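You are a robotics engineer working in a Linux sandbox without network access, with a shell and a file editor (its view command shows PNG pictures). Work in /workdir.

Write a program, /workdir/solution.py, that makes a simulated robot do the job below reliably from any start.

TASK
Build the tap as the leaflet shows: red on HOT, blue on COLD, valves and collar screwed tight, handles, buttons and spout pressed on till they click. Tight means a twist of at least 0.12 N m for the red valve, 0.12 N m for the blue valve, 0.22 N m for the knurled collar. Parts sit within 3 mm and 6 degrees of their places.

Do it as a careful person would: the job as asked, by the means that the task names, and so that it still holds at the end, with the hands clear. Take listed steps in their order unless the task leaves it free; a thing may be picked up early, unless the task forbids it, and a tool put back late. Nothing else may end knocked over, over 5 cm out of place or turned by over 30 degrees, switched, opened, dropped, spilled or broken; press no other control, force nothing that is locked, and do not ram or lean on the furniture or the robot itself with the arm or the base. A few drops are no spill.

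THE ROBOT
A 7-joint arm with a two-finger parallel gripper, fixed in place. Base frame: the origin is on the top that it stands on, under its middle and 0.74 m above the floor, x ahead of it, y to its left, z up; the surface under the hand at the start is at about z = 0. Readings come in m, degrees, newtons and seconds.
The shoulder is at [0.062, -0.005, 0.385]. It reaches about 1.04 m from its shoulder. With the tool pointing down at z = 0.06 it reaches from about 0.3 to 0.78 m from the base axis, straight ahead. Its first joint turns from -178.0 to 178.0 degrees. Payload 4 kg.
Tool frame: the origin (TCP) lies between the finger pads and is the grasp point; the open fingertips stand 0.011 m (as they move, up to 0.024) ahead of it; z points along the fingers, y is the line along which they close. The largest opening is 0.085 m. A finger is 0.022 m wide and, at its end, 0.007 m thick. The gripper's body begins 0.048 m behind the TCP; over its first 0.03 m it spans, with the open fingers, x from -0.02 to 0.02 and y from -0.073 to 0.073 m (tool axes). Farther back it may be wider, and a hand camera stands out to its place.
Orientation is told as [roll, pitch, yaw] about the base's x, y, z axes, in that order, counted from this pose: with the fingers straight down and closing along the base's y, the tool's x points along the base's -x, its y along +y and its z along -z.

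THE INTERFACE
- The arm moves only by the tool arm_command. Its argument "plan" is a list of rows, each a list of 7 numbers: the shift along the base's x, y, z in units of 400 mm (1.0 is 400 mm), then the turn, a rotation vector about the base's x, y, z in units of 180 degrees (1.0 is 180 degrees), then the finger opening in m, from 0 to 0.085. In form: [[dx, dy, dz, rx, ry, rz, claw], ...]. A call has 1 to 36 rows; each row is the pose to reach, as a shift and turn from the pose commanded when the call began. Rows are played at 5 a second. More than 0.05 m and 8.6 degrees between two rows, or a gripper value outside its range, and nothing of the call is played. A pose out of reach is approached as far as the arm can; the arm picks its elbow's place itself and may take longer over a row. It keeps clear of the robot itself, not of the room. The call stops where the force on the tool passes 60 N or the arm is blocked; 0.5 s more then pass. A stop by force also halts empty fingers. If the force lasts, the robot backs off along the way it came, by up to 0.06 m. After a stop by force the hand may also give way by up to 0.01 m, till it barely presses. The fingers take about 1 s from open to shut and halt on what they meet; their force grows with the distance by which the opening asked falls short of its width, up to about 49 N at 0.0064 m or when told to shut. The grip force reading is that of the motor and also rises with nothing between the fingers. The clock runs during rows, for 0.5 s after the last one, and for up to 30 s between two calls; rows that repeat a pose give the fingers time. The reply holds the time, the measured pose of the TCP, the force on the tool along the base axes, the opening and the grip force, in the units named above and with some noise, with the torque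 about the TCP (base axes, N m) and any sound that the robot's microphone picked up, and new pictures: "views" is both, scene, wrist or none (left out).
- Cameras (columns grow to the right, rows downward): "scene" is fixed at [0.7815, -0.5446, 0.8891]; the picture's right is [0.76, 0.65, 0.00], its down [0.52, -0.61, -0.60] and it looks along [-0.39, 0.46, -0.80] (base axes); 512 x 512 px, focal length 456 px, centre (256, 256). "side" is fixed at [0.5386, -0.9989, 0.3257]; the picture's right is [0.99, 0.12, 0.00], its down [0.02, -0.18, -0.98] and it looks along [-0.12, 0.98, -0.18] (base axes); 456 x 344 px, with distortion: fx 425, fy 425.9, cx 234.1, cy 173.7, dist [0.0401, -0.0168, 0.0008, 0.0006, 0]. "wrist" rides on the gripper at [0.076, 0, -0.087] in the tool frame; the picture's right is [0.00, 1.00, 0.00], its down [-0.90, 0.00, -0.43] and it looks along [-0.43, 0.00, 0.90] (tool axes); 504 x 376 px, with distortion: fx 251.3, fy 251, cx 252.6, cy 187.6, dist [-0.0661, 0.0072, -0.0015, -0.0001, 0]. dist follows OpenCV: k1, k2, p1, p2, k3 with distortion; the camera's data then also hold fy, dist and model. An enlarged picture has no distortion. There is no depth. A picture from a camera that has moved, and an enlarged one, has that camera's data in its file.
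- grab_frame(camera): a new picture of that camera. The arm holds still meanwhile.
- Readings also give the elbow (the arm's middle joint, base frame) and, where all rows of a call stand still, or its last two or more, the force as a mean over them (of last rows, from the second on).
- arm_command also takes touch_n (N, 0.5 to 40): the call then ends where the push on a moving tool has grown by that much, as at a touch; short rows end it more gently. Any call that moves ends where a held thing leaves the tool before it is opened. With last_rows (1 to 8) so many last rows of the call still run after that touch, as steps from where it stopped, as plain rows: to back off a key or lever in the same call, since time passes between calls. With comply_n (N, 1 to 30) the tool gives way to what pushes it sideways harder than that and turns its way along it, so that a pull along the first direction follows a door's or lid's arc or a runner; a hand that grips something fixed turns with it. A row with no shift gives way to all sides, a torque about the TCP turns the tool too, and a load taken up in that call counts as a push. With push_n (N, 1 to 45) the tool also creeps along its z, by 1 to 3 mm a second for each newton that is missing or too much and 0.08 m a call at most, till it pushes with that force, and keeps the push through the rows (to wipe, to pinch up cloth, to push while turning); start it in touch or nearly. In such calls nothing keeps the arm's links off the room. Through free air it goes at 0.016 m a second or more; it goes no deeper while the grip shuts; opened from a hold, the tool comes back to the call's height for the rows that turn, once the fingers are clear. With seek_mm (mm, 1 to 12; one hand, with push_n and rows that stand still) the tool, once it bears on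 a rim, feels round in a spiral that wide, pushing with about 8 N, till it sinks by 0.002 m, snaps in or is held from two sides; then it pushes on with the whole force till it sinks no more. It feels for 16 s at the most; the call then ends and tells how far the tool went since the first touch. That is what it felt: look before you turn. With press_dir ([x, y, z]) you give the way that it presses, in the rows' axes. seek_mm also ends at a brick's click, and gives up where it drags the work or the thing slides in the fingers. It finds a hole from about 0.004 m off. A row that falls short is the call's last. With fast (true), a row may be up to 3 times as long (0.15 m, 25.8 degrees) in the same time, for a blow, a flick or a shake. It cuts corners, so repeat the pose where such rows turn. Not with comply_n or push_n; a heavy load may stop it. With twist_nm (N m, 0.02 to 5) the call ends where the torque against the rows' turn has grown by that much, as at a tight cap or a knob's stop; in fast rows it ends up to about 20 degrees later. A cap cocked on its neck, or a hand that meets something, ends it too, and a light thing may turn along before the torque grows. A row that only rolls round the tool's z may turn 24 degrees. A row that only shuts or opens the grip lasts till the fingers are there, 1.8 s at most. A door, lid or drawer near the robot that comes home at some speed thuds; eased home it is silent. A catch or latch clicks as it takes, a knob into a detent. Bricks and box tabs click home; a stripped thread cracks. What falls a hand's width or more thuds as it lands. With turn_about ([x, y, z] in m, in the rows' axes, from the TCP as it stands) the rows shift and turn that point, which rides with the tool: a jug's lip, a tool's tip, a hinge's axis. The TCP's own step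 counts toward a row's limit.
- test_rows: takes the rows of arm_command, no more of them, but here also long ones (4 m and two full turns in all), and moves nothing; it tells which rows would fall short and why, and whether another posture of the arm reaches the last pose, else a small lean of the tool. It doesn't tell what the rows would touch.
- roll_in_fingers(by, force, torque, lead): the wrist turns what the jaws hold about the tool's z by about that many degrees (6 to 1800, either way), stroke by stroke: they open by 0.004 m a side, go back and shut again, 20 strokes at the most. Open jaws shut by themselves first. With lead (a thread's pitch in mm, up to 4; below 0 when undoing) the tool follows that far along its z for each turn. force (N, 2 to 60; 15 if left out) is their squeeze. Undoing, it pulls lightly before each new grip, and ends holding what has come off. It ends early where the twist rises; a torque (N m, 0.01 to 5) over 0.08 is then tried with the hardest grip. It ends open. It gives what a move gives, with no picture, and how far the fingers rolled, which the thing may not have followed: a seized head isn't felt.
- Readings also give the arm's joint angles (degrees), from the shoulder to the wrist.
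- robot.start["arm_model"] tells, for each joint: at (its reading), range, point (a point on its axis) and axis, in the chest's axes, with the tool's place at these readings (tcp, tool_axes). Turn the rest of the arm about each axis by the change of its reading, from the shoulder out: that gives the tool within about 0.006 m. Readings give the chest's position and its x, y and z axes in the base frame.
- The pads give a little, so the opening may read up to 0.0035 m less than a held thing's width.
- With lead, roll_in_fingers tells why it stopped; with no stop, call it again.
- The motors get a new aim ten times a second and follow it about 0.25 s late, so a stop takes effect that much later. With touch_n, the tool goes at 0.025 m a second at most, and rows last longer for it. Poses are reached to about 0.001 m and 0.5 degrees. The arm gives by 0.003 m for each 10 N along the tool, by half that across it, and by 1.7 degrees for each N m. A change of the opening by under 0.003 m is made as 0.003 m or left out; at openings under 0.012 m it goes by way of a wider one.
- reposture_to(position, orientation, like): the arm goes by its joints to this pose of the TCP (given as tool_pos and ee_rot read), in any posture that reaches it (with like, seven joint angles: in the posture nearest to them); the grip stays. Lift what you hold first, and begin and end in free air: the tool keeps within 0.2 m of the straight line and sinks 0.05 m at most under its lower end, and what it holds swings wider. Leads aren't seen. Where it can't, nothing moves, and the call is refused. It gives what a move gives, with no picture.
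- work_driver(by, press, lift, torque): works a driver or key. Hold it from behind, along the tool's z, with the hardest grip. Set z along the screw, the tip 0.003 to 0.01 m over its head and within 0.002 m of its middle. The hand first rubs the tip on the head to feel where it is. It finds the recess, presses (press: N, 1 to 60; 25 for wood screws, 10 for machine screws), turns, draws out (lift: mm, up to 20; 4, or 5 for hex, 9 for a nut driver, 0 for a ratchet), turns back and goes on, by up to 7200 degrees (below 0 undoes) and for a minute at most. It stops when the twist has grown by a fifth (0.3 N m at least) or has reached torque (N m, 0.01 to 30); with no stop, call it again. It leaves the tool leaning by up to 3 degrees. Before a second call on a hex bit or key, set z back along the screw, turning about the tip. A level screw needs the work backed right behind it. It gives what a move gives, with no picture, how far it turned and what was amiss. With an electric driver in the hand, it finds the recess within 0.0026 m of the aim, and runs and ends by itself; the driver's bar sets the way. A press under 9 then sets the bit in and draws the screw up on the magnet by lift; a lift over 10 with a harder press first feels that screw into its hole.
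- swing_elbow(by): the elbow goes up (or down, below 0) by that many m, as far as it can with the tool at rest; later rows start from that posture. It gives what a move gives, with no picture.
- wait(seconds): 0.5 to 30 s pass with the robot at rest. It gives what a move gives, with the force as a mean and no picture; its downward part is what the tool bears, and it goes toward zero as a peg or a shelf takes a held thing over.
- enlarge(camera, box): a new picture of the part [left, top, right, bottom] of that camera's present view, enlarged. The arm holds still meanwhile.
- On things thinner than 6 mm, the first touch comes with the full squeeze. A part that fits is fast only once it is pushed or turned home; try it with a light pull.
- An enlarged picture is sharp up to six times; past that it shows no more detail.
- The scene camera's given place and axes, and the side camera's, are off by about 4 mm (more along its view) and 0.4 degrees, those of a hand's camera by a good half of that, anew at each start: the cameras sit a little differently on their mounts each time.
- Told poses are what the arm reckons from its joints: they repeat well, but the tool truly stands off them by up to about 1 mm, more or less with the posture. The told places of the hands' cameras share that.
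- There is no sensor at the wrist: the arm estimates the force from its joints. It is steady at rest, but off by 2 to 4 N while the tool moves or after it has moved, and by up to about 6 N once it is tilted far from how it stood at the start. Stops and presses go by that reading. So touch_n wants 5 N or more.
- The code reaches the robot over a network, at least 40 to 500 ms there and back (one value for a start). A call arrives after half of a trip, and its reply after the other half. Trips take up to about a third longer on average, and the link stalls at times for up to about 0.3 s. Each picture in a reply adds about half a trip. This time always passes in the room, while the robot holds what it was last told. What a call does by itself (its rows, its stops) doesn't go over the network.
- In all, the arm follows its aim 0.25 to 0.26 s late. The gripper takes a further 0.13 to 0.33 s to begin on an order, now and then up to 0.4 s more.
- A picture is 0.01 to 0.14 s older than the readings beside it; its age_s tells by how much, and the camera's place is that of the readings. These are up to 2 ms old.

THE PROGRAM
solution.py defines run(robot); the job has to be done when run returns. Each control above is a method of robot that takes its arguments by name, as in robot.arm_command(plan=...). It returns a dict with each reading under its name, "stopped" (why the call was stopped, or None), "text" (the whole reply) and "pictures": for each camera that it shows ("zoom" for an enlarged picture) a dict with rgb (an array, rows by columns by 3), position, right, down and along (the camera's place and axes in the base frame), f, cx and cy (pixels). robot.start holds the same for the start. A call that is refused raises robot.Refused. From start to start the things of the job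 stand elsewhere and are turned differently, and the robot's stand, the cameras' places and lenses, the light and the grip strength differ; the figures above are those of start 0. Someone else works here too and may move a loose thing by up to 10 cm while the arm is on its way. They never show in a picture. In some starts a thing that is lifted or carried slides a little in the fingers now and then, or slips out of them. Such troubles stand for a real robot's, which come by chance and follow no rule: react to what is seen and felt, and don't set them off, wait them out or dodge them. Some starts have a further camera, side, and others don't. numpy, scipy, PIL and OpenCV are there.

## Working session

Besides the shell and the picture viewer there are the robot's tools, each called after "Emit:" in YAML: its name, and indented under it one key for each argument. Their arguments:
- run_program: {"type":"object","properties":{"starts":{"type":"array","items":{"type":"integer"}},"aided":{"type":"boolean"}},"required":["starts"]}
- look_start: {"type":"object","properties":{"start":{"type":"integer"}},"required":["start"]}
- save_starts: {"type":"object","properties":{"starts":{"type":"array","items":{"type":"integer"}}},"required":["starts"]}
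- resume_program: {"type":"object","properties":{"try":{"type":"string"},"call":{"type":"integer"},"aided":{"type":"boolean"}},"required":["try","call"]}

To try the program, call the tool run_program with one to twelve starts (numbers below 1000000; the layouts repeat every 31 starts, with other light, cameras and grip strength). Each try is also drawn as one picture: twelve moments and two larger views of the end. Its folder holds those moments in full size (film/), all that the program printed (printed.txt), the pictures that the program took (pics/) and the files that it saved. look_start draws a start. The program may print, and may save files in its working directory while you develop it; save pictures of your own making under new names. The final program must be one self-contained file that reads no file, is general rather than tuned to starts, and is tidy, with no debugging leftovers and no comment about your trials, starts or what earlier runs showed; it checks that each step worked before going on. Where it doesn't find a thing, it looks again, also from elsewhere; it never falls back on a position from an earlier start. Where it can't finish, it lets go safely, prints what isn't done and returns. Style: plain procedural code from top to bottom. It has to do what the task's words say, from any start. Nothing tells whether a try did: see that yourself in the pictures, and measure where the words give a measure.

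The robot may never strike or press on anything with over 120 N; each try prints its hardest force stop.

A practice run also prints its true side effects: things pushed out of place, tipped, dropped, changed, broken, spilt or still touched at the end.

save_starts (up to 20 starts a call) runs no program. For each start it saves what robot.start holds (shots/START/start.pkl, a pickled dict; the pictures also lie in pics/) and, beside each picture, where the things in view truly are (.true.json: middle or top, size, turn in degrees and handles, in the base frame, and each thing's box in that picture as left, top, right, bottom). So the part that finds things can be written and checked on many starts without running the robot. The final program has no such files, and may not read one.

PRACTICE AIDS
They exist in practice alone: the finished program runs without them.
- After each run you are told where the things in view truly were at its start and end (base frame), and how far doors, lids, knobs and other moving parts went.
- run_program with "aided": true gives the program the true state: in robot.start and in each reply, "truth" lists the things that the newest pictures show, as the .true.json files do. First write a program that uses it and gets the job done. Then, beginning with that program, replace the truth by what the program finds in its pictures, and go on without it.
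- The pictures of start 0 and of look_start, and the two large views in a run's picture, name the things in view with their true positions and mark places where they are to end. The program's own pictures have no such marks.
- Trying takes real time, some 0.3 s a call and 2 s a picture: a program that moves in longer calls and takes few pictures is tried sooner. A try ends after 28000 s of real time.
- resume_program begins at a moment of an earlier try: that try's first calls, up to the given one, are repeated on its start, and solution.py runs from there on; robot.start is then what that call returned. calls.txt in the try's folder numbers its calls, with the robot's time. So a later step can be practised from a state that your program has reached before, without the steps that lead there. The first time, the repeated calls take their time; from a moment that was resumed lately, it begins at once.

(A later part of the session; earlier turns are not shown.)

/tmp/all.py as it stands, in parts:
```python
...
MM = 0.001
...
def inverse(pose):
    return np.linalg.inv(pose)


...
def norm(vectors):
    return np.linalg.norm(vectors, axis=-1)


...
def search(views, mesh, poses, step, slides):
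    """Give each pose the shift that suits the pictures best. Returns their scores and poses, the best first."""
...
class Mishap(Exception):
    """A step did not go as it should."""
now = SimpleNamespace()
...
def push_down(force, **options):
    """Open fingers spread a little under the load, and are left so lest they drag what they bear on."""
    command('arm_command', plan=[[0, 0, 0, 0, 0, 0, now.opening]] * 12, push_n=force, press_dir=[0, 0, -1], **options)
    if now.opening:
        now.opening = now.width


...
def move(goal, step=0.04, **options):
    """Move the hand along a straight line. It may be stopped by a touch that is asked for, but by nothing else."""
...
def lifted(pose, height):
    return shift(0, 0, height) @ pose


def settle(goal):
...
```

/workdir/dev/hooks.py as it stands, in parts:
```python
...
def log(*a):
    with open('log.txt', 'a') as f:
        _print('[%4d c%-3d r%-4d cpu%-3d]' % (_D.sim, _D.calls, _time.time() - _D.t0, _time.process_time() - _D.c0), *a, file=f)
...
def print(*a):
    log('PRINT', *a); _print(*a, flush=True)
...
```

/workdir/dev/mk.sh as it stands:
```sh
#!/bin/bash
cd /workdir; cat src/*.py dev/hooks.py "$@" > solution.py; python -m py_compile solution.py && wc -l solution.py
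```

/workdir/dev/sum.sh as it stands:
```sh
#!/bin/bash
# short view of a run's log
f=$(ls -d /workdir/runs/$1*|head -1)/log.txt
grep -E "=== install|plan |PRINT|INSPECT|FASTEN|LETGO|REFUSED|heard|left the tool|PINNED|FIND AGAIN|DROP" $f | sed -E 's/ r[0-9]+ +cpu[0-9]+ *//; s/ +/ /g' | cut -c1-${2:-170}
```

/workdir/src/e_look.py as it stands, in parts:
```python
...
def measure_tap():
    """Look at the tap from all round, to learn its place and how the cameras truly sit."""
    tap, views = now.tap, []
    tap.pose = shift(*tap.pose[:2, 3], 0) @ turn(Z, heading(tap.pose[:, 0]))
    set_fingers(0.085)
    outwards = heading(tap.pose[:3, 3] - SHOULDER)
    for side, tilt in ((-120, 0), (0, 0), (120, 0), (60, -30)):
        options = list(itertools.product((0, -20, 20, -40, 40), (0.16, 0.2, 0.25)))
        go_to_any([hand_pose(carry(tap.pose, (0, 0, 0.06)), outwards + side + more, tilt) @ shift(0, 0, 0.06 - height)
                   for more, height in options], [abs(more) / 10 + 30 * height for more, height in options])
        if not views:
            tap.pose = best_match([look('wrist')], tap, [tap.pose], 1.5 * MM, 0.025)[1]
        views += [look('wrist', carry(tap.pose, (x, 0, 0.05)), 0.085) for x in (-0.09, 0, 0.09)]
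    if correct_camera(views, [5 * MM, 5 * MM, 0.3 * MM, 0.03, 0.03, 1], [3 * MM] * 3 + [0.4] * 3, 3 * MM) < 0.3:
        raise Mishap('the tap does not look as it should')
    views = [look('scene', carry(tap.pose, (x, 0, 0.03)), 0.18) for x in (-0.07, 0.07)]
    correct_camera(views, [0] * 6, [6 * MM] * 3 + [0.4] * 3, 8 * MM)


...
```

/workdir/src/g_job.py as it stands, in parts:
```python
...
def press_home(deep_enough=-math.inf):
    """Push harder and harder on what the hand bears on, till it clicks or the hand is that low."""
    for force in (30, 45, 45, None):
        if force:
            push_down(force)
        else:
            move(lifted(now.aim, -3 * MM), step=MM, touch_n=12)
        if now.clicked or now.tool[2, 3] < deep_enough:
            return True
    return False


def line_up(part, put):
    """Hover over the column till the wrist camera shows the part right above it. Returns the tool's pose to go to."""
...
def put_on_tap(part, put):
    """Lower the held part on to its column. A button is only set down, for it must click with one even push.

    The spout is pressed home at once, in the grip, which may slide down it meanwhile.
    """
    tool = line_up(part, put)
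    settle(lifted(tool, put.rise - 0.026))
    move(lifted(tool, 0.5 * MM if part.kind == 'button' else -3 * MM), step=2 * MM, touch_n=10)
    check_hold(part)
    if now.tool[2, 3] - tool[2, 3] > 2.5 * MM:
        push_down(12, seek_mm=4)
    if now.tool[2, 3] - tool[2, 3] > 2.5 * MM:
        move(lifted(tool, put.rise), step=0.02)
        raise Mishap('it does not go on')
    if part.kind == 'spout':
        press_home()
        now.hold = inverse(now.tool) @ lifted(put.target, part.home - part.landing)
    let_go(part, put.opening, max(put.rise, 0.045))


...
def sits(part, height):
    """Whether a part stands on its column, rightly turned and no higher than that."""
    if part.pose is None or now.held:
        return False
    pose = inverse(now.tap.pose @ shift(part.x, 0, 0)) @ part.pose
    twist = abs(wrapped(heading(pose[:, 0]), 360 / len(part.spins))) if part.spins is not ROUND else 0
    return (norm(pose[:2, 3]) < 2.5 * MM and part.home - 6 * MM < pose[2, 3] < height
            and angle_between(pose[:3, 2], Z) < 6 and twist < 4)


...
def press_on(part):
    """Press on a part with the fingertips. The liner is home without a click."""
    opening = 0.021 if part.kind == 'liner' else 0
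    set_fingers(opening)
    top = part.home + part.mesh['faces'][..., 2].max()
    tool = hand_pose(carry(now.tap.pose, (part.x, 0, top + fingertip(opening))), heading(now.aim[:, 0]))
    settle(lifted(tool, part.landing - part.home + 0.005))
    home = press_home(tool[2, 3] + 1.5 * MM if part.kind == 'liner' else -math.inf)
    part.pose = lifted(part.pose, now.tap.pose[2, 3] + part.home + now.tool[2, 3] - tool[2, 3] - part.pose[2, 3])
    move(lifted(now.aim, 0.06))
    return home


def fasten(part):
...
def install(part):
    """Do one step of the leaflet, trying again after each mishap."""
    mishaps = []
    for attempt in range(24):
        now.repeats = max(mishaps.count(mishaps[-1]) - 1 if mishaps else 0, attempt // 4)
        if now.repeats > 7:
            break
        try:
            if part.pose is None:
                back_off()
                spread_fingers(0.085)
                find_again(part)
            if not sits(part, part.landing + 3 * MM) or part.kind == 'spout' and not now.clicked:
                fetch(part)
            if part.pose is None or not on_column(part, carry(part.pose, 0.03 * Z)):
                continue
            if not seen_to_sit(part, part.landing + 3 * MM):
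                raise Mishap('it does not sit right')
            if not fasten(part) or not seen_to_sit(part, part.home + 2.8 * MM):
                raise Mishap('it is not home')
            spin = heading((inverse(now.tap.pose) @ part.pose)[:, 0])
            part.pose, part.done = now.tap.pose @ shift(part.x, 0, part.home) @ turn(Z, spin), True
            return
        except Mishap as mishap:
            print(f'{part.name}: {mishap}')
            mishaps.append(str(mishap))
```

```bash
cd /workdir && cp -r src old/src_050 && python - <<'E'
def sub(f,a,b):
    s=open(f).read(); assert s.count(a)==1,(f,a,s.count(a)); open(f,'w').write(s.replace(a,b))
sub('src/e_look.py',"[5 * MM, 5 * MM, 0.3 * MM, 0.03, 0.03, 1]","[5 * MM, 5 * MM, 0, 0, 0, 1]")
sub('src/g_job.py','''    tool = line_up(part, put)
    settle(lifted(tool, put.rise - 0.026))''','''    tool, slack = line_up(part, put), 2.5 * MM if part.kind in ('button', 'liner') else 6 * MM
    settle(lifted(tool, put.rise - 0.026))''')
sub('src/g_job.py','''    if now.tool[2, 3] - tool[2, 3] > 2.5 * MM:
        push_down(12, seek_mm=4)
    if now.tool[2, 3] - tool[2, 3] > 2.5 * MM:
        move(lifted(tool, put.rise), step=0.02)
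        raise Mishap('it does not go on')
    if part.kind == 'spout':
        press_home()
        now.hold = inverse(now.tool) @ lifted(put.target, part.home - part.landing)
    let_go''','''    if now.tool[2, 3] - tool[2, 3] > slack:
        push_down(12, seek_mm=4)
    if now.tool[2, 3] - tool[2, 3] > slack:
        move(lifted(tool, put.rise), step=0.02)
        raise Mishap('it does not go on')
    if part.kind == 'spout':
        press_home()
    now.hold = inverse(now.tool) @ lifted(put.target, part.home - part.landing if part.kind == 'spout' else 0)
    let_go''')
sub('src/g_job.py','''    home = press_home(tool[2, 3] + 1.5 * MM if part.kind == 'liner' else -math.inf)
    part.pose = lifted(part.pose, now.tap.pose[2, 3] + part.home + now.tool[2, 3] - tool[2, 3] - part.pose[2, 3])
    move(lifted(now.aim, 0.06))
    return home
''','''    press_home(tool[2, 3] + 1.5 * MM if part.kind == 'liner' else -math.inf)
    proud = now.tool[2, 3] - tool[2, 3]
    part.pose = lifted(part.pose, part.home + proud - part.pose[2, 3])
    move(lifted(now.aim, 0.06))
    return proud < 3 * MM if part.kind == 'liner' else now.clicked
''')
sub('src/g_job.py','''        if now.clicked or now.tool[2, 3] < deep_enough:
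            return True
    return False
''','''        if now.clicked or now.tool[2, 3] < deep_enough:
            break
''')
sub('src/g_job.py',"norm(pose[:2, 3]) < 2.5 * MM and","norm(pose[:2, 3]) < 3 * MM and")
sub('src/g_job.py',"part.home + 2.8 * MM","part.home + 3.3 * MM")
E
grep -n "press_home\|now.clicked" src/*.py; grep -n "def way_off" -A12 src/f_plan.py; grep -n "def seats" -A14 src/f_plan.py; grep -h "heard" runs/04[4-8]*/log.txt | sed -E 's/.*>> //' | grep -o "heard[^|]*" | sort | uniq -c
```

```text
src/d_arm.py:110:        now.clicked = sound != 'pop'
src/g_job.py:87:    now.tries, now.clicked = 0, False
src/g_job.py:164:def press_home(deep_enough=-math.inf):
src/g_job.py:171:        if now.clicked or now.tool[2, 3] < deep_enough:
src/g_job.py:209:        press_home()
src/g_job.py:296:    press_home(tool[2, 3] + 1.5 * MM if part.kind == 'liner' else -math.inf)
src/g_job.py:300:    return proud < 3 * MM if part.kind == 'liner' else now.clicked
src/g_job.py:309:    return part.kind == 'shroud' or now.clicked
src/g_job.py:332:            if not sits(part, part.landing + 3 * MM) or part.kind == 'spout' and not now.clicked:
src/h_run.py:6:    now.robot, now.clicked, now.held, now.hold, now.opening = robot, False, None, None, 0.085
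30:def way_off(part, tool):
31-    """The direction in which the open hand leaves a part. A finger under the spout's arch cannot go straight up."""
32-    return -tool[:3, 2] if part.kind == 'spout' else Z
33-
34-
35-def tightness(gap):
36-    return 5 * (1 - gap / (8 * MM)) ** 2
37-
38-
39-def finger_room(tool, joints, width, rise, own, others, way=Z):
40-    """Cost of coming along a line to a pose between things and shutting the fingers there, and the best opening."""
41-    shut = arm_boxes(joints, width)
42-    most = clearance(tool, shut, others, 8 * MM) if headroom(tool, shut) > MM else 0
62:def seats(part):
63-    """The poses in which a part may come to rest on the tap, and how far over them it hovers first."""
64-    poses = [now.tap.pose @ shift(part.x, 0, part.landing) @ turn(Z, spin) for spin in part.spins]
65-    return poses, stack_top(part) + 0.03 - part.landing
66-
67-
68-def choose_put(part, hold, width, targets, rise, start, others):
69-    """The best of some poses to put a part in that is held in this way, and its cost."""
70-    def judge(option):
71-        target, tool, joints = option
72-        fall = np.clip(1.5 * MM - headroom(tool, arm_boxes(joints, width)), 0, 8 * MM)
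73-        target, tool = lifted(target, fall), lifted(tool, fall)
74-        cost, opening = finger_room(tool, joints, width, rise, carry(target, part.points), others, way_off(part, tool))
75-        return cost + fall / (2 * MM), SimpleNamespace(target=target, joints=joints, opening=opening, rise=rise)
76-
    130 heard: snap
      8 heard: thud
      1 heard: thud 
      2 heard: thud, thud
```

```bash
cd /workdir && python - <<'E'
def sub(f,a,b):
    s=open(f).read(); assert s.count(a)==1,(f,a,s.count(a)); open(f,'w').write(s.replace(a,b))
sub('src/g_job.py',"lifted(part.pose, part.home + proud - part.pose[2, 3])","lifted(part.pose, now.tap.pose[2, 3] + part.home + proud - part.pose[2, 3])")
E
cat > /tmp/st4.py <<'E'
import glob,re,numpy as np,collections,math
S=collections.defaultdict(list)
for f in sorted(glob.glob('runs/03[7-9]*/log.txt')+glob.glob('runs/0[45]*/log.txt')):
    name=f.split('/')[1]; cur=None; likes=[]; last=[]
    for l in open(f):
        m=re.search(r'=== install (.*)',l)
        if m: cur=[w for w in ('shroud','valve','handle','button','liner','collar','spout') if w in m[1]][0]
        if re.search(r'\] +\. ',l): 
            likes=[]
        m=re.search(r'like \w+ .*? (\d\.\d\d) \(',l)
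        if m: likes.append(float(m[1]))
        if 'INSPECT' in l and likes: S[cur,'inspect'].append((max(likes),name))
        if 'hold before' in l: last=[]
        m=re.search(r'edges (\S+)',l)
        if m: last.append(float(m[1]))
        if re.search(r'\] +hold \[',l) and last: S[cur,'hold'].append((max(last),name))
for k,v in sorted(S.items()):
    v.sort(); print(k,len(v),'median',v[len(v)//2][0],[(a,b[:3]+b[9:]) for a,b in v[:6]])
E
python /tmp/st4.py; dev/mk.sh
```

```text
('button', 'hold') 163 median 0.63 [(0.26, '04034'), (0.37, '04785'), (0.39, '04595'), (0.41, '04467'), (0.46, '03842'), (0.49, '03841')]
('button', 'inspect') 187 median 0.87 [(0.66, '03841'), (0.71, '04599'), (0.72, '04469'), (0.75, '04468'), (0.76, '03714'), (0.76, '03841')]
('collar', 'hold') 46 median 0.67 [(0.6, '03837'), (0.6, '04469'), (0.61, '04599'), (0.62, '03840'), (0.62, '04823'), (0.63, '03841')]
('collar', 'inspect') 84 median 0.71 [(0.62, '048116'), (0.63, '03841'), (0.63, '04063'), (0.63, '048116'), (0.65, '03839'), (0.65, '04596')]
('handle', 'hold') 108 median 0.74 [(0.55, '04063'), (0.56, '048116'), (0.61, '04754'), (0.63, '04046'), (0.65, '03841'), (0.65, '04854')]
('handle', 'inspect') 200 median 0.75 [(0.62, '03841'), (0.62, '03841'), (0.63, '03841'), (0.63, '03841'), (0.64, '04469'), (0.65, '04469')]
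('liner', 'hold') 51 median 0.64 [(0.48, '04063'), (0.53, '04599'), (0.55, '04362'), (0.56, '03840'), (0.57, '03837'), (0.57, '03841')]
('liner', 'inspect') 97 median 0.77 [(0.6, '04063'), (0.65, '03839'), (0.65, '03842'), (0.65, '04576'), (0.68, '03840'), (0.68, '04063')]
('shroud', 'hold') 117 median 0.72 [(0.48, '04472'), (0.49, '04573'), (0.51, '05028'), (0.58, '04044'), (0.6, '04044'), (0.61, '03841')]
('shroud', 'inspect') 200 median 0.68 [(0.49, '04063'), (0.55, '03841'), (0.57, '03841'), (0.58, '03839'), (0.58, '03839'), (0.58, '04062')]
('spout', 'hold') 50 median 0.74 [(0.31, '04063'), (0.51, '04469'), (0.6, '03715'), (0.62, '04595'), (0.62, '04596'), (0.64, '04063')]
('spout', 'inspect') 84 median 0.8 [(0.63, '04598'), (0.64, '04598'), (0.73, '04063'), (0.74, '04467'), (0.74, '04467'), (0.74, '04468')]
('valve', 'hold') 183 median 0.71 [(0.16, '04471'), (0.22, '04854'), (0.23, '04854'), (0.25, '04471'), (0.26, '04471'), (0.26, '04471')]
('valve', 'inspect') 209 median 0.8 [(0.41, '03839'), (0.43, '03839'), (0.44, '03839'), (0.45, '03839'), (0.46, '03839'), (0.47, '03839')]
2015 solution.py
```

Emit:
run_program:
  starts: [28,105,59,136]

```text
start 28: the program ran to its end; ended at 1563 s after 606 calls; force stops 0; side effects: none; picture: runs/051_start28/film.png
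truly, at the start (base frame, m): valve shroud middle [0.862, 0.22, 0.01], turned 104.0 degrees; valve shroud middle [0.791, 0.041, 0.01], turned -101.0 degrees; white spout liner middle [0.547, -0.05, 0.016], turned 121.0 degrees; red valve middle [0.482, 0.243, 0.012], turned 104.0 degrees; red cross handle middle [0.761, 0.255, 0.011], turned 24.0 degrees; red index button middle [0.348, 0.068, 0.008], turned -124.0 degrees; blue valve middle [0.244, -0.142, 0.012], turned 140.0 degrees; blue cross handle middle [0.568, 0.073, 0.011], turned -147.0 degrees; blue index button middle [0.511, 0.302, 0.008], turned 58.0 degrees; knurled collar middle [0.645, 0.362, 0.012], turned -165.0 degrees; swan neck spout middle [0.313, -0.03, 0.081], turned 45.0 degrees
truly, at the end (base frame, m): valve shroud middle [0.425, 0.085, 0.08], turned -179.0 degrees; valve shroud middle [0.552, 0.213, 0.08], turned -119.0 degrees; white spout liner middle [0.488, 0.149, 0.076], turned 126.0 degrees; red cross handle middle [0.424, 0.085, 0.104], turned -45.0 degrees; red index button middle [0.424, 0.085, 0.118], turned 45.0 degrees; blue valve middle [0.551, 0.212, 0.078], turned -135.0 degrees; blue cross handle middle [0.551, 0.212, 0.104], turned -135.0 degrees; blue index button middle [0.551, 0.212, 0.118], turned 44.0 degrees; knurled collar middle [0.488, 0.149, 0.083], turned 134.0 degrees; swan neck spout middle [0.523, 0.113, 0.131], turned 45.0 degrees; leaflet middle [0.397, 0.424, 0.133], turned 57.0 degrees
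red valve on HOT: the fingers did not close on it
red valve on HOT: it is not where it was
red button on HOT: it sits differently in the fingers
The tap is built.
real 1481

start 105: the program ran to its end; ended at 869 s after 376 calls; force stops 0; side effects: none; picture: runs/051_start105/film.png
truly, at the start (base frame, m): valve shroud middle [0.595, 0.32, 0.01], turned -88.0 degrees; valve shroud middle [0.808, -0.028, 0.01], turned 50.0 degrees; white spout liner middle [0.542, 0.142, 0.016], turned -149.0 degrees; red valve middle [0.408, 0.163, 0.012], turned 43.0 degrees; red cross handle middle [0.755, 0.11, 0.011], turned 4.0 degrees; red index button middle [0.407, -0.043, 0.008], turned 101.0 degrees; blue valve middle [0.415, 0.336, 0.012], turned 103.0 degrees; blue cross handle middle [0.679, 0.312, 0.011], turned 37.0 degrees; blue index button middle [0.862, 0.156, 0.008], turned 32.0 degrees; knurled collar middle [0.653, 0.013, 0.012], turned -176.0 degrees; swan neck spout middle [0.35, 0.207, 0.081], turned 0.0 degrees; leaflet middle [0.677, 0.482, 0.133], turned -3.0 degrees
truly, at the end (base frame, m): valve shroud middle [0.511, 0.21, 0.08], turned -62.0 degrees; valve shroud middle [0.691, 0.21, 0.08], turned 66.0 degrees; white spout liner middle [0.6, 0.21, 0.076], turned -153.0 degrees; red valve middle [0.51, 0.21, 0.078], turned 150.0 degrees; red cross handle middle [0.51, 0.21, 0.104], turned 0.0 degrees; red index button middle [0.51, 0.21, 0.118], turned -179.0 degrees; blue valve middle [0.69, 0.21, 0.078], turned 46.0 degrees; blue cross handle middle [0.69, 0.21, 0.104], turned 0.0 degrees; blue index button middle [0.69, 0.21, 0.118], turned 0.0 degrees; knurled collar middle [0.6, 0.21, 0.083], turned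 -149.0 degrees; swan neck spout middle [0.601, 0.16, 0.131], turned 1.0 degrees; leaflet middle [0.677, 0.482, 0.133], turned -3.0 degrees
The tap is built.
real 727

start 59: the program ran to its end; ended at 2027 s after 746 calls; force stops 0; side effects: none; picture: runs/051_start59/film.png
truly, at the start (base frame, m): valve shroud middle [0.862, 0.22, 0.01], turned 104.0 degrees; valve shroud middle [0.791, 0.041, 0.01], turned -101.0 degrees; white spout liner middle [0.547, -0.05, 0.016], turned 121.0 degrees; red valve middle [0.482, 0.243, 0.012], turned 104.0 degrees; red cross handle middle [0.761, 0.255, 0.011], turned 24.0 degrees; red index button middle [0.348, 0.068, 0.008], turned -124.0 degrees; blue valve middle [0.244, -0.142, 0.012], turned 140.0 degrees; blue cross handle middle [0.568, 0.073, 0.011], turned -147.0 degrees; blue index button middle [0.511, 0.302, 0.008], turned 58.0 degrees; knurled collar middle [0.645, 0.362, 0.012], turned -165.0 degrees; swan neck spout middle [0.313, -0.03, 0.081], turned 45.0 degrees; leaflet middle [0.397, 0.424, 0.133], turned 57.0 degrees
truly, at the end (base frame, m): valve shroud middle [0.552, 0.212, 0.08], turned 78.0 degrees; valve shroud middle [0.424, 0.085, 0.08], turned -142.0 degrees; white spout liner middle [0.488, 0.149, 0.076], turned 167.0 degrees; red cross handle middle [0.424, 0.085, 0.104], turned -45.0 degrees; red index button middle [0.424, 0.085, 0.118], turned 44.0 degrees; blue valve middle [0.551, 0.212, 0.078], turned -134.0 degrees; blue cross handle middle [0.551, 0.212, 0.104], turned -135.0 degrees; blue index button middle [0.551, 0.212, 0.118], turned 46.0 degrees; knurled collar middle [0.488, 0.149, 0.083], turned 141.0 degrees; swan neck spout middle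 [0.524, 0.114, 0.131], turned 46.0 degrees; leaflet middle [0.397, 0.424, 0.133], turned 57.0 degrees
shroud on COLD: stopped in row 3: the held thing left the tool; the commanded pose is now the measured one
shroud on COLD: it slipped out of the fingers
spout: the held thing left the tool; the commanded pose is now the measured one
spout: it slipped out of the fingers
The tap is built.
real 2051

start 136: the program ran to its end; ended at 970 s after 371 calls; force stops 0; side effects: none; picture: runs/051_start136/film.png
truly, at the start (base frame, m): valve shroud middle [0.595, 0.32, 0.01], turned -88.0 degrees; valve shroud middle [0.808, -0.028, 0.01], turned 50.0 degrees; white spout liner middle [0.542, 0.142, 0.016], turned -149.0 degrees; red valve middle [0.408, 0.163, 0.012], turned 43.0 degrees; red cross handle middle [0.755, 0.11, 0.011], turned 4.0 degrees; red index button middle [0.407, -0.043, 0.008], turned 101.0 degrees; blue valve middle [0.415, 0.336, 0.012], turned 103.0 degrees; blue cross handle middle [0.679, 0.312, 0.011], turned 37.0 degrees; blue index button middle [0.862, 0.156, 0.008], turned 32.0 degrees; knurled collar middle [0.653, 0.013, 0.012], turned -176.0 degrees; swan neck spout middle [0.35, 0.207, 0.081], turned 0.0 degrees; leaflet middle [0.677, 0.482, 0.133], turned -3.0 degrees
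truly, at the end (base frame, m): valve shroud middle [0.511, 0.21, 0.08], turned -69.0 degrees; valve shroud middle [0.691, 0.21, 0.08], turned 83.0 degrees; white spout liner middle [0.601, 0.21, 0.075], turned -150.0 degrees; red valve middle [0.51, 0.21, 0.078], turned 149.0 degrees; red cross handle middle [0.51, 0.21, 0.104], turned 0.0 degrees; red index button middle [0.51, 0.21, 0.118], turned 177.0 degrees; blue valve middle [0.69, 0.21, 0.078], turned 45.0 degrees; blue cross handle middle [0.69, 0.21, 0.104], turned 0.0 degrees; blue index button middle [0.69, 0.21, 0.118], turned 2.0 degrees; knurled collar middle [0.6, 0.21, 0.083], turned -156.0 degrees; swan neck spout middle [0.6, 0.16, 0.132], turned 0.0 degrees; leaflet middle [0.677, 0.482, 0.133], turned -3.0 degrees
The tap is built.
real 784
```

```bash
cd /workdir && dev/sum.sh 051_start59 150 | grep -v "INSPECT\|FASTEN\|heard"; echo; dev/sum.sh 051_start28 150 | grep -v "INSPECT\|FASTEN\|heard"; grep -h "camera wrist\|FASTEN liner" runs/051*/log.txt | cut -c1-200
```

```text
[ 41 c43 ] === install red valve on HOT
[ 41 c43 ] plan red valve on HOT tool (42.8 85.0 26.2 | yaw -31.4 tilt 0.9) camup 0.00 width 0.0188 open 0.0288 J [ 32. 48. 0. 103. 2. 29. -19.] detou
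[ 86 c57 ] LETGO red valve on HOT (0.7 -196.9 12.0 | yaw -1.3 tilt 90.2)
[ 101 c66 ] PINNED red valve on HOT (array([ -0.3, -225. , 11.9]), '(0.5 -197.1 12.0 | yaw -1.6 tilt 90.3)') 
[ 101 c66 ] plan red valve on HOT tool (-0.6 -237.9 27.5 | yaw -91.7 tilt 30.0) camup -0.50 width 0.0277 open 0.0437 J [-11. 81. 0. 26. -17. 97. -34.]
[ 164 c84 ] LETGO red valve on HOT (-90.0 0.0 55.0 | yaw 15.0 tilt 0.0)
[ 296 c103] === install blue valve on COLD
[ 296 c103] plan blue valve on COLD tool (-379.3 -32.5 27.3 | yaw -175.2 tilt 30.0) camup -0.50 width 0.0277 open 0.0437 J [-72. 49. 0. 138. -69. 27. 
[ 337 c118] LETGO blue valve on COLD (-223.2 -290.7 12.2 | yaw 125.0 tilt 89.9)
[ 352 c127] PINNED blue valve on COLD (array([-199.7, -273.8, 11.1]), '(-222.7 -289.8 11.2 | yaw 125.0 tilt 90.2)') 
[ 352 c127] plan blue valve on COLD tool (-189.2 -266.4 26.7 | yaw -145.0 tilt 30.0) camup 0.50 width 0.0277 open 0.0437 J [ -2. 56. 0. 93. 45. 45. -1
[ 388 c145] LETGO blue valve on COLD (90.0 0.0 55.0 | yaw 180.0 tilt 0.0)
[ 524 c163] === install shroud on HOT
[ 524 c163] plan shroud on HOT tool (136.6 -284.0 27.3 | yaw -99.0 tilt 15.0) camup 0.26 width 0.037 open 0.053 J [ 9. 72. 0. 42. 16. 59. -70.] 
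[ 551 c179] LETGO shroud on HOT (-90.0 0.0 70.0 | yaw -75.0 tilt 0.0)
[ 555 c185] === install shroud on COLD
[ 555 c185] plan shroud on COLD tool (310.8 -208.0 28.0 | yaw -64.1 tilt 30.0) camup 0.50 width 0.037 open 0.053 J [ 23. 78. 0. 34. 27. 48. -56.] 
[ 572 c196] . arm_c 3 (312.3 -209.4 83.2 | yaw -69.1 tilt 30.4) w0.0 F [0.7 0.8 0.2] J [ 24 81 2 27 26 54 -60] >> stopped in row 3: the held thing lef
[ 572 c196] PRINT shroud on COLD: stopped in row 3: the held thing left the tool; the commanded pose is now the measured one
[ 572 c196] PRINT shroud on COLD: it slipped out of the fingers
[ 575 c198] FIND AGAIN shroud on COLD
[ 589 c207] PINNED shroud on COLD (array([ 318.9, -210.6, 9.9]), '(318.8 -210.8 -0.1 | yaw -42.8 tilt 0.9)') 
[ 589 c207] plan shroud on COLD tool (316.0 -205.6 27.8 | yaw -57.4 tilt 30.0) camup 0.50 width 0.037 open 0.053 J [ 22. 77. 0. 37. 25. 44. -49.] 
[ 626 c221] LETGO shroud on COLD (90.0 -0.0 70.0 | yaw -75.0 tilt 0.0)
[ 635 c229] === install red handle on HOT
[ 635 c229] plan red handle on HOT tool (264.9 -115.8 26.1 | yaw -21.5 tilt 15.0) camup 0.26 width 0.058 open 0.07400000000000001 J [20. 68. 0. 52. -2
[ 662 c245] LETGO red handle on HOT (-90.0 0.0 94.8 | yaw -90.0 tilt 0.0)
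[ 675 c255] . arm_c 12 (-90.0 -1.0 139.3 | yaw -89.6 tilt 0.0) w0.0 F [-4.1 -1.2 30.1] J [ 1 36 -16 119 20 27 -77] {'push_n': 30, 'press_dir': [0, 0, 
[ 678 c259] === install blue handle on COLD
[ 678 c259] plan blue handle on COLD tool (3.1 -108.5 23.9 | yaw -102.2 tilt 0.1) camup 0.00 width 0.058 open 0.07400000000000001 J [ 8. 52. 0. 93. -0
[ 699 c277] LETGO blue handle on COLD (90.0 -0.0 94.8 | yaw 0.0 tilt 0.0)
[ 711 c287] . arm_c 12 (90.2 -0.1 139.5 | yaw -89.9 tilt 0.0) w0.0 F [-8.7 -4. 30.2] J [ 23 48 0 87 0 46 -68] {'push_n': 30, 'press_dir': [0, 0, -1]} 
[ 715 c291] === install red button on HOT
[ 715 c291] plan red button on HOT NO GRIP
[ 809 c316] PINNED red button on HOT None 
[ 821 c317] FIND AGAIN red button on HOT
[ 842 c327] PINNED red button on HOT (array([-153.5, 28.7, 9.5]), '(-154.7 36.6 9.4 | yaw 8.8 tilt 89.4)') 
[ 842 c327] plan red button on HOT NO GRIP
[ 891 c345] PINNED red button on HOT None 
[ 901 c346] FIND AGAIN red button on HOT
[ 917 c357] PINNED red button on HOT (array([-158.9, 35.7, 8.4]), '(-158.5 41.4 2.7 | yaw -2.3 tilt 45.0)') 
[ 917 c357] plan red button on HOT NO GRIP
[ 972 c375] PINNED red button on HOT None 
[ 984 c376] FIND AGAIN red button on HOT
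[ 998 c387] PINNED red button on HOT (array([-158.5, 42.5, 7.1]), '(-158.6 42.4 -0.9 | yaw -44.6 tilt 1.0)') 
[ 998 c387] plan red button on HOT NO GRIP
[1062 c406] PINNED red button on HOT (array([-158.4, 49.5, 8.4]), '(-158.8 43.7 2.9 | yaw -175.4 tilt 46.3)') 
[1062 c406] plan red button on HOT NO GRIP
[1117 c426] PINNED red button on HOT (array([-157.3, 71.5, 7.5]), '(-157.4 71.5 15.5 | yaw -47.3 tilt 179.1)') 
[1117 c426] plan red button on HOT tool (-157.2 80.4 27.5 | yaw -93.1 tilt 45.0) camup 0.71 width 0.019 open 0.035 J [ 67. 59. 0. 137. -96. -41. -24.]
[1139 c430] plan red button on HOT tool (-158.4 84.7 26.1 | yaw -86.9 tilt 45.0) camup 0.71 width 0.019 open 0.035 J [ 69. 60. 0. 141. -88. -42. -31.]
[1153 c432] plan red button on HOT tool (-157.7 84.6 26.2 | yaw -89.8 tilt 45.0) camup 0.71 width 0.019 open 0.035 J [ 68. 59. 0. 139. -93. -41. -27.]
[1245 c448] LETGO red button on HOT (-3.6 -131.9 13.7 | yaw -29.3 tilt 90.1)
[1260 c457] PINNED red button on HOT (array([ 0.9, -126.5, 9.5]), '(-2.8 -133.6 9.6 | yaw 152.4 tilt 90.3)') 
[1260 c457] plan red button on HOT tool (1.8 -124.8 28.7 | yaw 62.4 tilt 0.1) camup 0.00 width 0.019 open 0.035 J [ 7. 52. 0. 91. 0. 37. 101.] detour
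[1310 c467] REFUSED [ -7. 60. -0. 80. 110. -23. 63.] it found no way there; nothing moved
[1321 c474] LETGO red button on HOT (7.3 -128.8 12.0 | yaw -117.6 tilt 90.4)
[1344 c485] PINNED red button on HOT (array([ 6.4, -111.2, 9.1]), '(13.4 -115.0 9.2 | yaw -118.8 tilt 90.1)') 
[1344 c485] plan red button on HOT tool (6.3 -111.1 28.3 | yaw 61.2 tilt 0.1) camup 0.00 width 0.016 open 0.032 J [ 8. 52. 0. 92. -0. 36. 98.] detour
[1393 c498] LETGO red button on HOT (7.9 -124.8 8.6 | yaw -88.8 tilt 90.2)
[1413 c507] PINNED red button on HOT (array([ 0.1, -124.1, 9.2]), '(8.1 -124.0 9.2 | yaw -89.3 tilt 90.1)') 
[1413 c507] plan red button on HOT tool (-17.8 -124.4 25.7 | yaw 0.7 tilt 45.0) camup 0.71 width 0.019 open 0.035 J [-17. 57. 0. 120. 66. -44. -3.] de
[1436 c512] plan red button on HOT tool (-14.6 -124.4 28.0 | yaw 1.0 tilt 45.0) camup 0.71 width 0.019 open 0.035 J [-17. 57. 0. 120. 66. -44. -4.] 
[1468 c527] LETGO red button on HOT (0.2 -124.8 0.5 | yaw 166.1 tilt 0.2)
[1483 c536] PINNED red button on HOT (array([ -0.8, -126.8, 7.4]), '(-0.9 -126.8 -0.6 | yaw -43.7 tilt 0.5)') 
[1483 c536] plan red button on HOT tool (-3.0 -129.3 30.6 | yaw -133.8 tilt 15.0) camup -0.26 width 0.019 open 0.035 J [ -3. 53. 0. 91. -23. 40. -67.]
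[1519 c551] LETGO red button on HOT (-90.0 0.0 112.0 | yaw -0.0 tilt 0.0)
[1531 c559] . arm_c 12 (-89.4 0.3 149.9 | yaw -40.3 tilt 0.1) w0.0 F [-6.1 1.4 31.1] J [ 13 33 0 120 0 28 -8] {'push_n': 30, 'press_dir': [0, 0, -1]} 
[1534 c563] === install blue button on COLD
[1534 c563] plan blue button on COLD tool (129.4 92.6 31.1 | yaw -6.4 tilt 15.0) camup -0.26 width 0.019 open 0.035 J [35. 63. 0. 64. 1. 68. 4.] 
[1556 c579] LETGO blue button on COLD (90.0 0.0 112.0 | yaw -0.0 tilt 0.0)
[1568 c587] . arm_c 12 (90.2 -0.2 149.9 | yaw -16.7 tilt 0.2) w0.0 F [-11.5 -1.4 30.3] J [23 46 -1 87 0 47 5] {'push_n': 30, 'press_dir': [0, 0, -1]} 
[1571 c591] === install liner
[1571 c591] plan liner tool (-99.5 -180.7 45.1 | yaw -72.7 tilt 0.3) camup 0.00 width 0.032 open 0.048 J [ -6. 48. 0. 98. 0. 35. -22.] 
[1589 c605] LETGO liner (0.0 0.0 79.0 | yaw 0.0 tilt 0.0)
[1603 c617] === install collar
[1603 c617] plan collar tool (259.0 41.6 33.6 | yaw -15.4 tilt 15.0) camup 0.26 width 0.0428 open 0.0588 J [32. 60. 0. 70. 0. 34. -2.] 
[1631 c634] LETGO collar (0.0 0.0 75.2 | yaw -105.0 tilt 0.0)
[1763 c649] === install spout
[1763 c649] plan spout tool (-248.6 40.3 119.0 | yaw -90.4 tilt 15.0) camup -0.26 width 0.021 open 0.037000000000000005 J [-12. 25. 0. 135. -15. 34. -
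[1783 c662] PRINT spout: the held thing left the tool; the commanded pose is now the measured one
[1783 c662] PRINT spout: it slipped out of the fingers
[1786 c664] FIND AGAIN spout
[1811 c673] PINNED spout (array([ 60.1, -309.3, 10.7]), '(-7.8 -246.8 10.4 | yaw -120.4 tilt 90.4)') 
[1811 c673] plan spout tool (66.2 -258.8 25.5 | yaw -9.3 tilt 0.9) camup -0.00 width 0.021 open 0.037000000000000005 J [ 1. 67. 0. 55. 1. 58. 34.] det
[1848 c678] plan spout tool (67.6 -256.1 27.3 | yaw -9.6 tilt 0.7) camup 0.00 width 0.021 open 0.037000000000000005 J [ 2. 66. 0. 55. 1. 59. 34.] deto
[1889 c692] LETGO spout (-89.4 -229.7 7.9 | yaw -66.9 tilt 89.9)
[1920 c703] PINNED spout (array([ -0.1, -250.3, 10.5]), '(-90.6 -232.6 10.8 | yaw -108.0 tilt 90.9)') 
[1920 c703] plan spout tool (-13.1 -200.6 26.0 | yaw 21.1 tilt 45.0) camup -0.71 width 0.021 open 0.037000000000000005 J [17. 78. 0. 46. 33. 89. 39.] 
[2000 c729] . arm_c 12 (-12.7 1.0 118.6 | yaw -1.4 tilt 51.1) w20.7 F [-6.9 0.4 43. ] J [ -3 58 4 143 41 -69 15] {'push_n': 45, 'press_dir': [0, 0, -1
[2000 c729] LETGO spout (0.0 0.0 54.0 | yaw -0.0 tilt 0.0)
[2027 c745] PRINT The tap is built.
[2027 c745] PRINT real 2051

[ 52 c50 ] === install red valve on HOT
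[ 52 c50 ] plan red valve on HOT tool (39.8 84.7 26.6 | yaw -31.2 tilt 0.1) camup 0.00 width 0.0188 open 0.0288 J [ 31. 48. 0. 104. -0. 28. -16.] deto
[ 95 c67 ] LETGO red valve on HOT (0.8 -197.1 12.5 | yaw -1.3 tilt 90.1)
[ 110 c76 ] PINNED red valve on HOT (array([ 0.4, -224.9, 12.2]), '(0.9 -196.9 12.2 | yaw -1.1 tilt 89.9)') 
[ 110 c76 ] plan red valve on HOT tool (0.2 -237.7 27.9 | yaw -91.2 tilt 30.0) camup -0.50 width 0.0277 open 0.0437 J [-10. 82. 0. 26. -17. 97. -34.] 
[ 136 c85 ] PRINT red valve on HOT: the fingers did not close on it
[ 136 c85 ] plan red valve on HOT tool (0.7 -238.3 28.0 | yaw -91.1 tilt 30.0) camup -0.50 width 0.0277 open 0.0437 J [-10. 82. 0. 26. -17. 97. -34.] 
[ 137 c87 ] PRINT red valve on HOT: it is not where it was
[ 140 c89 ] FIND AGAIN red valve on HOT
[ 153 c97 ] PINNED red valve on HOT (array([ -52.3, -182.4, 12.8]), '(-57.0 -155.1 8.9 | yaw 9.9 tilt 82.0)') 
[ 153 c97 ] plan red valve on HOT tool (-47.4 -210.3 32.1 | yaw -80.2 tilt 30.0) camup -0.50 width 0.0078 open 0.0238 J [-10. 74. 0. 44. -12. 90. -22.
[ 204 c108] REFUSED [-22. 51. -0. 98. 92. -24. -21.] it found no way there; nothing moved
[ 216 c116] LETGO red valve on HOT (-90.0 -0.0 55.0 | yaw 135.0 tilt 0.0)
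[ 349 c135] === install blue valve on COLD
[ 349 c135] plan blue valve on COLD tool (-380.0 -31.3 27.5 | yaw -175.1 tilt 30.0) camup -0.50 width 0.0277 open 0.0437 J [-73. 49. 0. 139. -70. 27. 
[ 385 c151] LETGO blue valve on COLD (-222.9 -291.3 12.2 | yaw 124.6 tilt 89.5)
[ 400 c160] PINNED blue valve on COLD (array([-198.4, -274.5, 11.8]), '(-221.1 -290.8 11.9 | yaw 125.6 tilt 90.2)') 
[ 400 c160] plan blue valve on COLD tool (-187.9 -267.0 27.4 | yaw 35.4 tilt 30.0) camup -0.50 width 0.0277 open 0.0437 J [-2. 56. 0. 94. 45. 44. 46.]
[ 441 c178] LETGO blue valve on COLD (90.0 0.0 55.0 | yaw 180.0 tilt 0.0)
[ 577 c197] === install shroud on HOT
[ 577 c197] plan shroud on HOT tool (308.6 -214.5 27.2 | yaw -170.5 tilt 30.0) camup -0.50 width 0.037 open 0.053 J [ 7. 83. 0. 23. -28. 57. -120.] 
[ 611 c214] LETGO shroud on HOT (-90.0 -0.0 70.0 | yaw 45.0 tilt 0.0)
[ 620 c222] === install shroud on COLD
[ 620 c222] plan shroud on COLD tool (137.9 -284.3 26.7 | yaw -76.4 tilt 15.0) camup 0.26 width 0.037 open 0.053 J [ 8. 69. 0. 51. 13. 49. -46.] 
[ 647 c238] LETGO shroud on COLD (90.0 -0.0 70.0 | yaw -60.0 tilt 0.0)
[ 654 c245] === install red handle on HOT
[ 654 c245] plan red handle on HOT tool (264.3 -116.1 25.8 | yaw -21.2 tilt 15.0) camup 0.26 width 0.058 open 0.07400000000000001 J [20. 68. 0. 53. -2
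[ 681 c261] LETGO red handle on HOT (-90.0 0.0 94.8 | yaw -90.0 tilt 0.0)
[ 694 c269] . arm_c 12 (-90.0 0.6 139.8 | yaw -89.5 tilt 0.3) w0.0 F [-7.3 -2.3 45.2] J [ 2 36 -16 120 21 27 -78] {'push_n': 45, 'press_dir': [0, 0, -
[ 697 c273] === install blue handle on COLD
[ 697 c273] plan blue handle on COLD tool (3.5 -109.0 23.8 | yaw -101.7 tilt 0.2) camup -0.00 width 0.058 open 0.07400000000000001 J [ 8. 52. 0. 93. 0
[ 717 c289] LETGO blue handle on COLD (90.0 0.0 94.8 | yaw 0.0 tilt 0.0)
[ 729 c299] . arm_c 12 (90.8 -0.1 139.9 | yaw -89.5 tilt 0.1) w0.0 F [-4.8 -3.4 29.6] J [ 24 48 1 87 -1 46 -67] {'push_n': 30, 'press_dir': [0, 0, -1]
[ 733 c303] === install red button on HOT
[ 733 c303] plan red button on HOT NO GRIP
[ 830 c325] PINNED red button on HOT None 
[ 842 c326] FIND AGAIN red button on HOT
[ 857 c336] PINNED red button on HOT None 
[ 874 c342] PINNED red button on HOT None 
[ 895 c353] PINNED red button on HOT (array([-155.9, 49.3, 9.3]), '(-155.8 43.6 3.7 | yaw -176.2 tilt 45.6)') 
[ 895 c353] plan red button on HOT NO GRIP
[ 943 c370] PINNED red button on HOT (array([-156.2, 73.3, 8.2]), '(-156.3 73.4 16.2 | yaw -51.4 tilt 179.8)') 
[ 943 c370] plan red button on HOT tool (-153.1 81.6 27.7 | yaw -111.5 tilt 30.0) camup 0.50 width 0.019 open 0.028999999999999998 J [ 50. 48. 0. 133.
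[1043 c389] LETGO red button on HOT (-4.6 -131.1 13.4 | yaw -43.6 tilt 103.1)
[1058 c399] PINNED red button on HOT (array([ -2.8, -126.6, 9.4]), '(-7.4 -133.1 9.2 | yaw 145.1 tilt 89.1)') 
[1058 c399] plan red button on HOT tool (-0.7 -125.6 28.5 | yaw 55.1 tilt 3.5) camup 0.00 width 0.019 open 0.035 J [ 7. 53. 0. 87. 0. 43. 93.] detour
[1106 c412] LETGO red button on HOT (-7.7 -124.9 12.6 | yaw 85.2 tilt 89.2)
[1122 c421] PINNED red button on HOT (array([ 0.1, -120.9, 9.4]), '(-7.9 -120.3 9.4 | yaw 85.3 tilt 90.0)') 
[1122 c421] plan red button on HOT tool (15.3 -117.9 28.9 | yaw -16.8 tilt 46.3) camup -0.69 width 0.019 open 0.028999999999999998 J [ 21. 84. 0. 30. 
[1191 c439] PRINT red button on HOT: it sits differently in the fingers
[1205 c445] LETGO red button on HOT (-0.3 -124.7 5.5 | yaw -95.1 tilt 0.2)
[1228 c458] PINNED red button on HOT (array([ 1.4, -126.1, 7.2]), '(1.4 -126.2 -0.8 | yaw -48.3 tilt 0.2)') 
[1228 c458] plan red button on HOT tool (4.7 -126.3 30.4 | yaw -3.3 tilt 15.0) camup -0.26 width 0.019 open 0.035 J [11. 59. 0. 74. 9. 60. 25.] 
[1262 c474] LETGO red button on HOT (-90.0 -0.0 112.0 | yaw 0.0 tilt 0.0)
[1276 c483] . arm_c 12 (-89.8 -0.4 150.5 | yaw 58.2 tilt 0.2) w0.0 F [-4.2 -1. 30.1] J [ 13 33 0 120 -1 27 91] {'push_n': 30, 'press_dir': [0, 0, -1]}
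[1282 c488] === install blue button on COLD
[1282 c488] plan blue button on COLD tool (127.1 92.9 31.1 | yaw -3.1 tilt 15.0) camup -0.26 width 0.019 open 0.035 J [35. 63. 0. 65. 2. 67. 6.] 
[1306 c503] LETGO blue button on COLD (90.0 0.0 112.0 | yaw -0.0 tilt 0.0)
[1317 c511] . arm_c 12 (90.2 -0.6 150.6 | yaw -14.8 tilt 0.3) w0.0 F [-6.8 -3. 30.8] J [22 46 -2 87 2 46 6] {'push_n': 30, 'press_dir': [0, 0, -1]} >>
[1321 c515] === install liner
[1321 c515] plan liner tool (-96.7 -181.7 45.3 | yaw -24.2 tilt 0.1) camup -0.00 width 0.032 open 0.048 J [-6. 48. 0. 97. -0. 35. 27.] 
[1340 c529] LETGO liner (0.0 0.0 79.0 | yaw -30.0 tilt 0.0)
[1356 c542] === install collar
[1356 c542] plan collar tool (256.4 41.7 33.0 | yaw -16.7 tilt 15.0) camup 0.26 width 0.0428 open 0.0588 J [32. 60. 0. 71. 0. 34. -4.] 
[1386 c559] LETGO collar (0.0 -0.0 75.2 | yaw -105.0 tilt 0.0)
[1517 c572] === install spout
[1517 c572] plan spout tool (-252.3 40.5 120.3 | yaw -89.7 tilt 15.0) camup -0.26 width 0.021 open 0.037000000000000005 J [-12. 24. 0. 135. -14. 34. -
[1550 c593] . arm_c 12 (0.9 -8.3 169.1 | yaw -90.4 tilt 12.1) w20.7 F [-6.2 -2.6 29.9] J [ 11 41 0 96 -13 50 -47] {'push_n': 30, 'press_dir': [0, 0, -
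[1550 c593] LETGO spout (0.0 0.0 54.0 | yaw -0.0 tilt 0.0)
[1562 c605] PRINT The tap is built.
[1562 c605] PRINT real 1481
[  44 c27  r36   cpu6  ]   camera wrist [ 0.8003 -1.1542  3.8875] [ 0.0018 -0.061   0.6626] tap [0.6013 0.2092 0.    ] -0.7003524835367109 [0. 0. 1.]
[ 668 c306 r526  cpu55 ]   FASTEN liner True (0.6 -0.4 60.5 | yaw 1.3 tilt 0.5)
[  51 c27  r38   cpu6  ]   camera wrist [-2.1676 -0.3281  1.5157] [ 0.1845  0.4758 -0.3284] tap [0.5997 0.2098 0.    ] 0.4070974886828855 [0. 0. 1.]
[ 751 c302 r574  cpu53 ]   FASTEN liner True (0.8 -0.2 60.7 | yaw -2.1 tilt 0.4)
[  32 c26  r30   cpu7  ]   camera wrist [-1.3004 -2.3045  4.4801] [-0.0946  0.3496 -0.5719] tap [0.4868 0.1487 0.    ] 45.31380434166299 [0. 0. 1.]
[1354 c539 r1278 cpu399]   FASTEN liner True (0.3 -0.3 61.0 | yaw -31.7 tilt 2.9)
[  41 c26  r33   cpu5  ]   camera wrist [ 0.2865 -2.8568  0.7018] [ 0.0637 -0.0364 -0.4063] tap [0.4876 0.1479 0.    ] 45.18884705642965 [0. 0. 1.]
[1600 c614 r1587 cpu586]   FASTEN liner True (0.4 -0.4 60.2 | yaw -0.6 tilt 0.3)
```

```bash
cd /workdir && grep -n -B14 "INSPECT blue valve" runs/038_start39/log.txt | grep -E "fit|like|INSPECT" | sed -E 's/ r[0-9]+ +cpu[0-9]+ *//; s/ +/ /g' | cut -c1-150 | head -50
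```

```text
284-[ 347 c142] fit #73 c142 edges 0.69 moved [-0.5 0.9 -0. ] [0. 0. 0.]
285-[ 347 c142] fit #74 c142 edges 0.46 moved [ 0.4 -0.2 0.3] [0.1 0.1 0.2]
286-[ 347 c142] like wrist blue valve on COLD 0.46 (90.0 -0.7 55.5 | yaw -29.8 tilt 0.3)
287-[ 347 c142] fit #75 c142 edges 0.47 moved [ 0.6 -0.7 -1.5] [0.3 0.2 0.2]
288-[ 347 c142] like wrist blue valve on COLD 0.47 (90.2 -0.2 56.7 | yaw -29.7 tilt 0.4)
289-[ 347 c142] fit #76 c142 edges 0.44 moved [0.1 0.3 2. ] [-0. 0.1 0.5]
290-[ 347 c142] like wrist blue valve on COLD 0.44 (89.8 -1.2 54.2 | yaw -29.5 tilt 0.2)
291:[ 347 c142] INSPECT blue valve on COLD (90.4 0.7 56.7 | yaw -29.7 tilt 0.4)
304-[ 471 c152] fit #77 c152 edges 0.59 moved [-0.9 0.7 -0. ] [0. 0. 0.]
305-[ 471 c152] fit #78 c152 edges 0.48 moved [0. 1.3 0.8] [-0.3 0.1 -0.8]
306-[ 471 c152] like wrist blue valve on COLD 0.48 (89.6 -0.1 52.8 | yaw -30.5 tilt 0.3)
307-[ 471 c152] fit #79 c152 edges 0.48 moved [ 0.5 1.2 -0.9] [-0.3 0.4 0.5]
308-[ 471 c152] like wrist blue valve on COLD 0.48 (89.4 0.2 54.1 | yaw -29.3 tilt 0.7)
309-[ 471 c152] fit #80 c152 edges 0.47 moved [-0.5 1.4 2.5] [-0.4 -0.3 -0.7]
310-[ 471 c152] like wrist blue valve on COLD 0.47 (89.8 -0.3 51.6 | yaw -30.5 tilt 0.1)
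311:[ 471 c152] INSPECT blue valve on COLD (89.5 1.1 52.8 | yaw -30.5 tilt 0.3)
316-[ 477 c155] fit #81 c155 edges 0.58 moved [-1. 0.4 0. ] [0. 0. 0.]
317-[ 477 c155] fit #82 c155 edges 0.44 moved [-1.2 1.6 -0.4] [-0.4 -0.2 -1.3]
318-[ 477 c155] like wrist blue valve on COLD 0.44 (89.2 -0.7 52.4 | yaw -31.8 tilt 0.5)
319-[ 477 c155] fit #83 c155 edges 0.43 moved [-0.8 2. -1.8] [-0.8 0.1 -2. ]
320-[ 477 c155] like wrist blue valve on COLD 0.43 (88.9 -0.7 54.0 | yaw -32.5 tilt 0.9)
321-[ 477 c155] fit #84 c155 edges 0.43 moved [-1.6 1.2 1.2] [-0.1 -0.5 -0.9]
322-[ 477 c155] like wrist blue valve on COLD 0.43 (89.6 -0.7 51.0 | yaw -31.5 tilt 0.2)
323:[ 477 c155] INSPECT blue valve on COLD (89.5 1.1 52.8 | yaw -30.5 tilt 0.3)
328-[ 482 c158] fit #85 c158 edges 0.58 moved [-0.8 0.7 0. ] [0. 0. 0.]
329-[ 482 c158] fit #86 c158 edges 0.39 moved [-1.8 1.1 -2.2] [-0.7 -0.6 -0.8]
330-[ 482 c158] like wrist blue valve on COLD 0.39 (90.0 -0.5 50.6 | yaw -31.3 tilt 0.8)
331-[ 482 c158] fit #87 c158 edges 0.14 moved [-1.3 -0.3 -0.6] [ 0.4 -0.5 1.4]
332-[ 482 c158] like wrist blue valve on COLD 0.14 (90.3 0.4 55.2 | yaw -29.2 tilt 0.4)
333-[ 482 c158] fit #88 c158 edges 0.41 moved [-1.6 0.5 -0.7] [-0.5 -0.6 -0.2]
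334-[ 482 c158] like wrist blue valve on COLD 0.41 (90.3 -0.0 49.1 | yaw -30.7 tilt 0.6)
335:[ 482 c158] INSPECT blue valve on COLD (89.5 1.1 52.8 | yaw -30.5 tilt 0.3)
339-[ 484 c160] fit #89 c160 edges 0.59 moved [-0.7 0.7 0. ] [0. 0. 0.]
340-[ 484 c160] fit #90 c160 edges 0.39 moved [-1.8 1.2 -2.2] [-0.7 -0.6 -0.8]
341-[ 484 c160] like wrist blue valve on COLD 0.39 (89.9 -0.5 50.6 | yaw -31.3 tilt 0.8)
342-[ 484 c160] fit #91 c160 edges 0.14 moved [-1.2 -0.2 -0.6] [ 0.4 -0.4 1.3]
343-[ 484 c160] like wrist blue valve on COLD 0.14 (90.2 0.4 55.2 | yaw -29.2 tilt 0.3)
344-[ 484 c160] fit #92 c160 edges 0.43 moved [-1.5 0.5 -0.7] [-0.5 -0.4 0.1]
345-[ 484 c160] like wrist blue valve on COLD 0.43 (90.2 -0.0 49.1 | yaw -30.4 tilt 0.5)
346:[ 484 c160] INSPECT blue valve on COLD (89.5 1.1 52.8 | yaw -30.5 tilt 0.3)
351-[ 489 c163] fit #93 c163 edges 0.62 moved [-0.7 0.7 0. ] [0. 0. 0.]
352-[ 489 c163] fit #94 c163 edges 0.38 moved [-1.6 1. -2.8] [-0.3 -1.1 -1.1]
353-[ 489 c163] like wrist blue valve on COLD 0.38 (89.6 -0.3 50.0 | yaw -31.6 tilt 0.8)
354-[ 489 c163] fit #95 c163 edges 0.17 moved [-0.3 0.7 -1.1] [-0.3 0.1 0.3]
355-[ 489 c163] like wrist blue valve on COLD 0.17 (89.4 0.5 54.7 | yaw -30.2 tilt 0.6)
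356-[ 489 c163] fit #96 c163 edges 0.46 moved [-1.1 0.9 -1.2] [-0.2 -0.7 -1.5]
357-[ 489 c163] like wrist blue valve on COLD 0.46 (89.4 -0.0 48.6 | yaw -32.0 tilt 0.5)
358:[ 489 c163] INSPECT blue valve on COLD (89.4 1.0 48.6 | yaw -32.0 tilt 0.5)
369-[ 522 c172] fit #97 c172 edges 0.67 moved [-0.7 0.7 0. ] [0. 0. 0.]
370-[ 522 c172] fit #98 c172 edges 0.45 moved [-0.8 0.7 -0.4] [-0.1 -0. -1.2]
```

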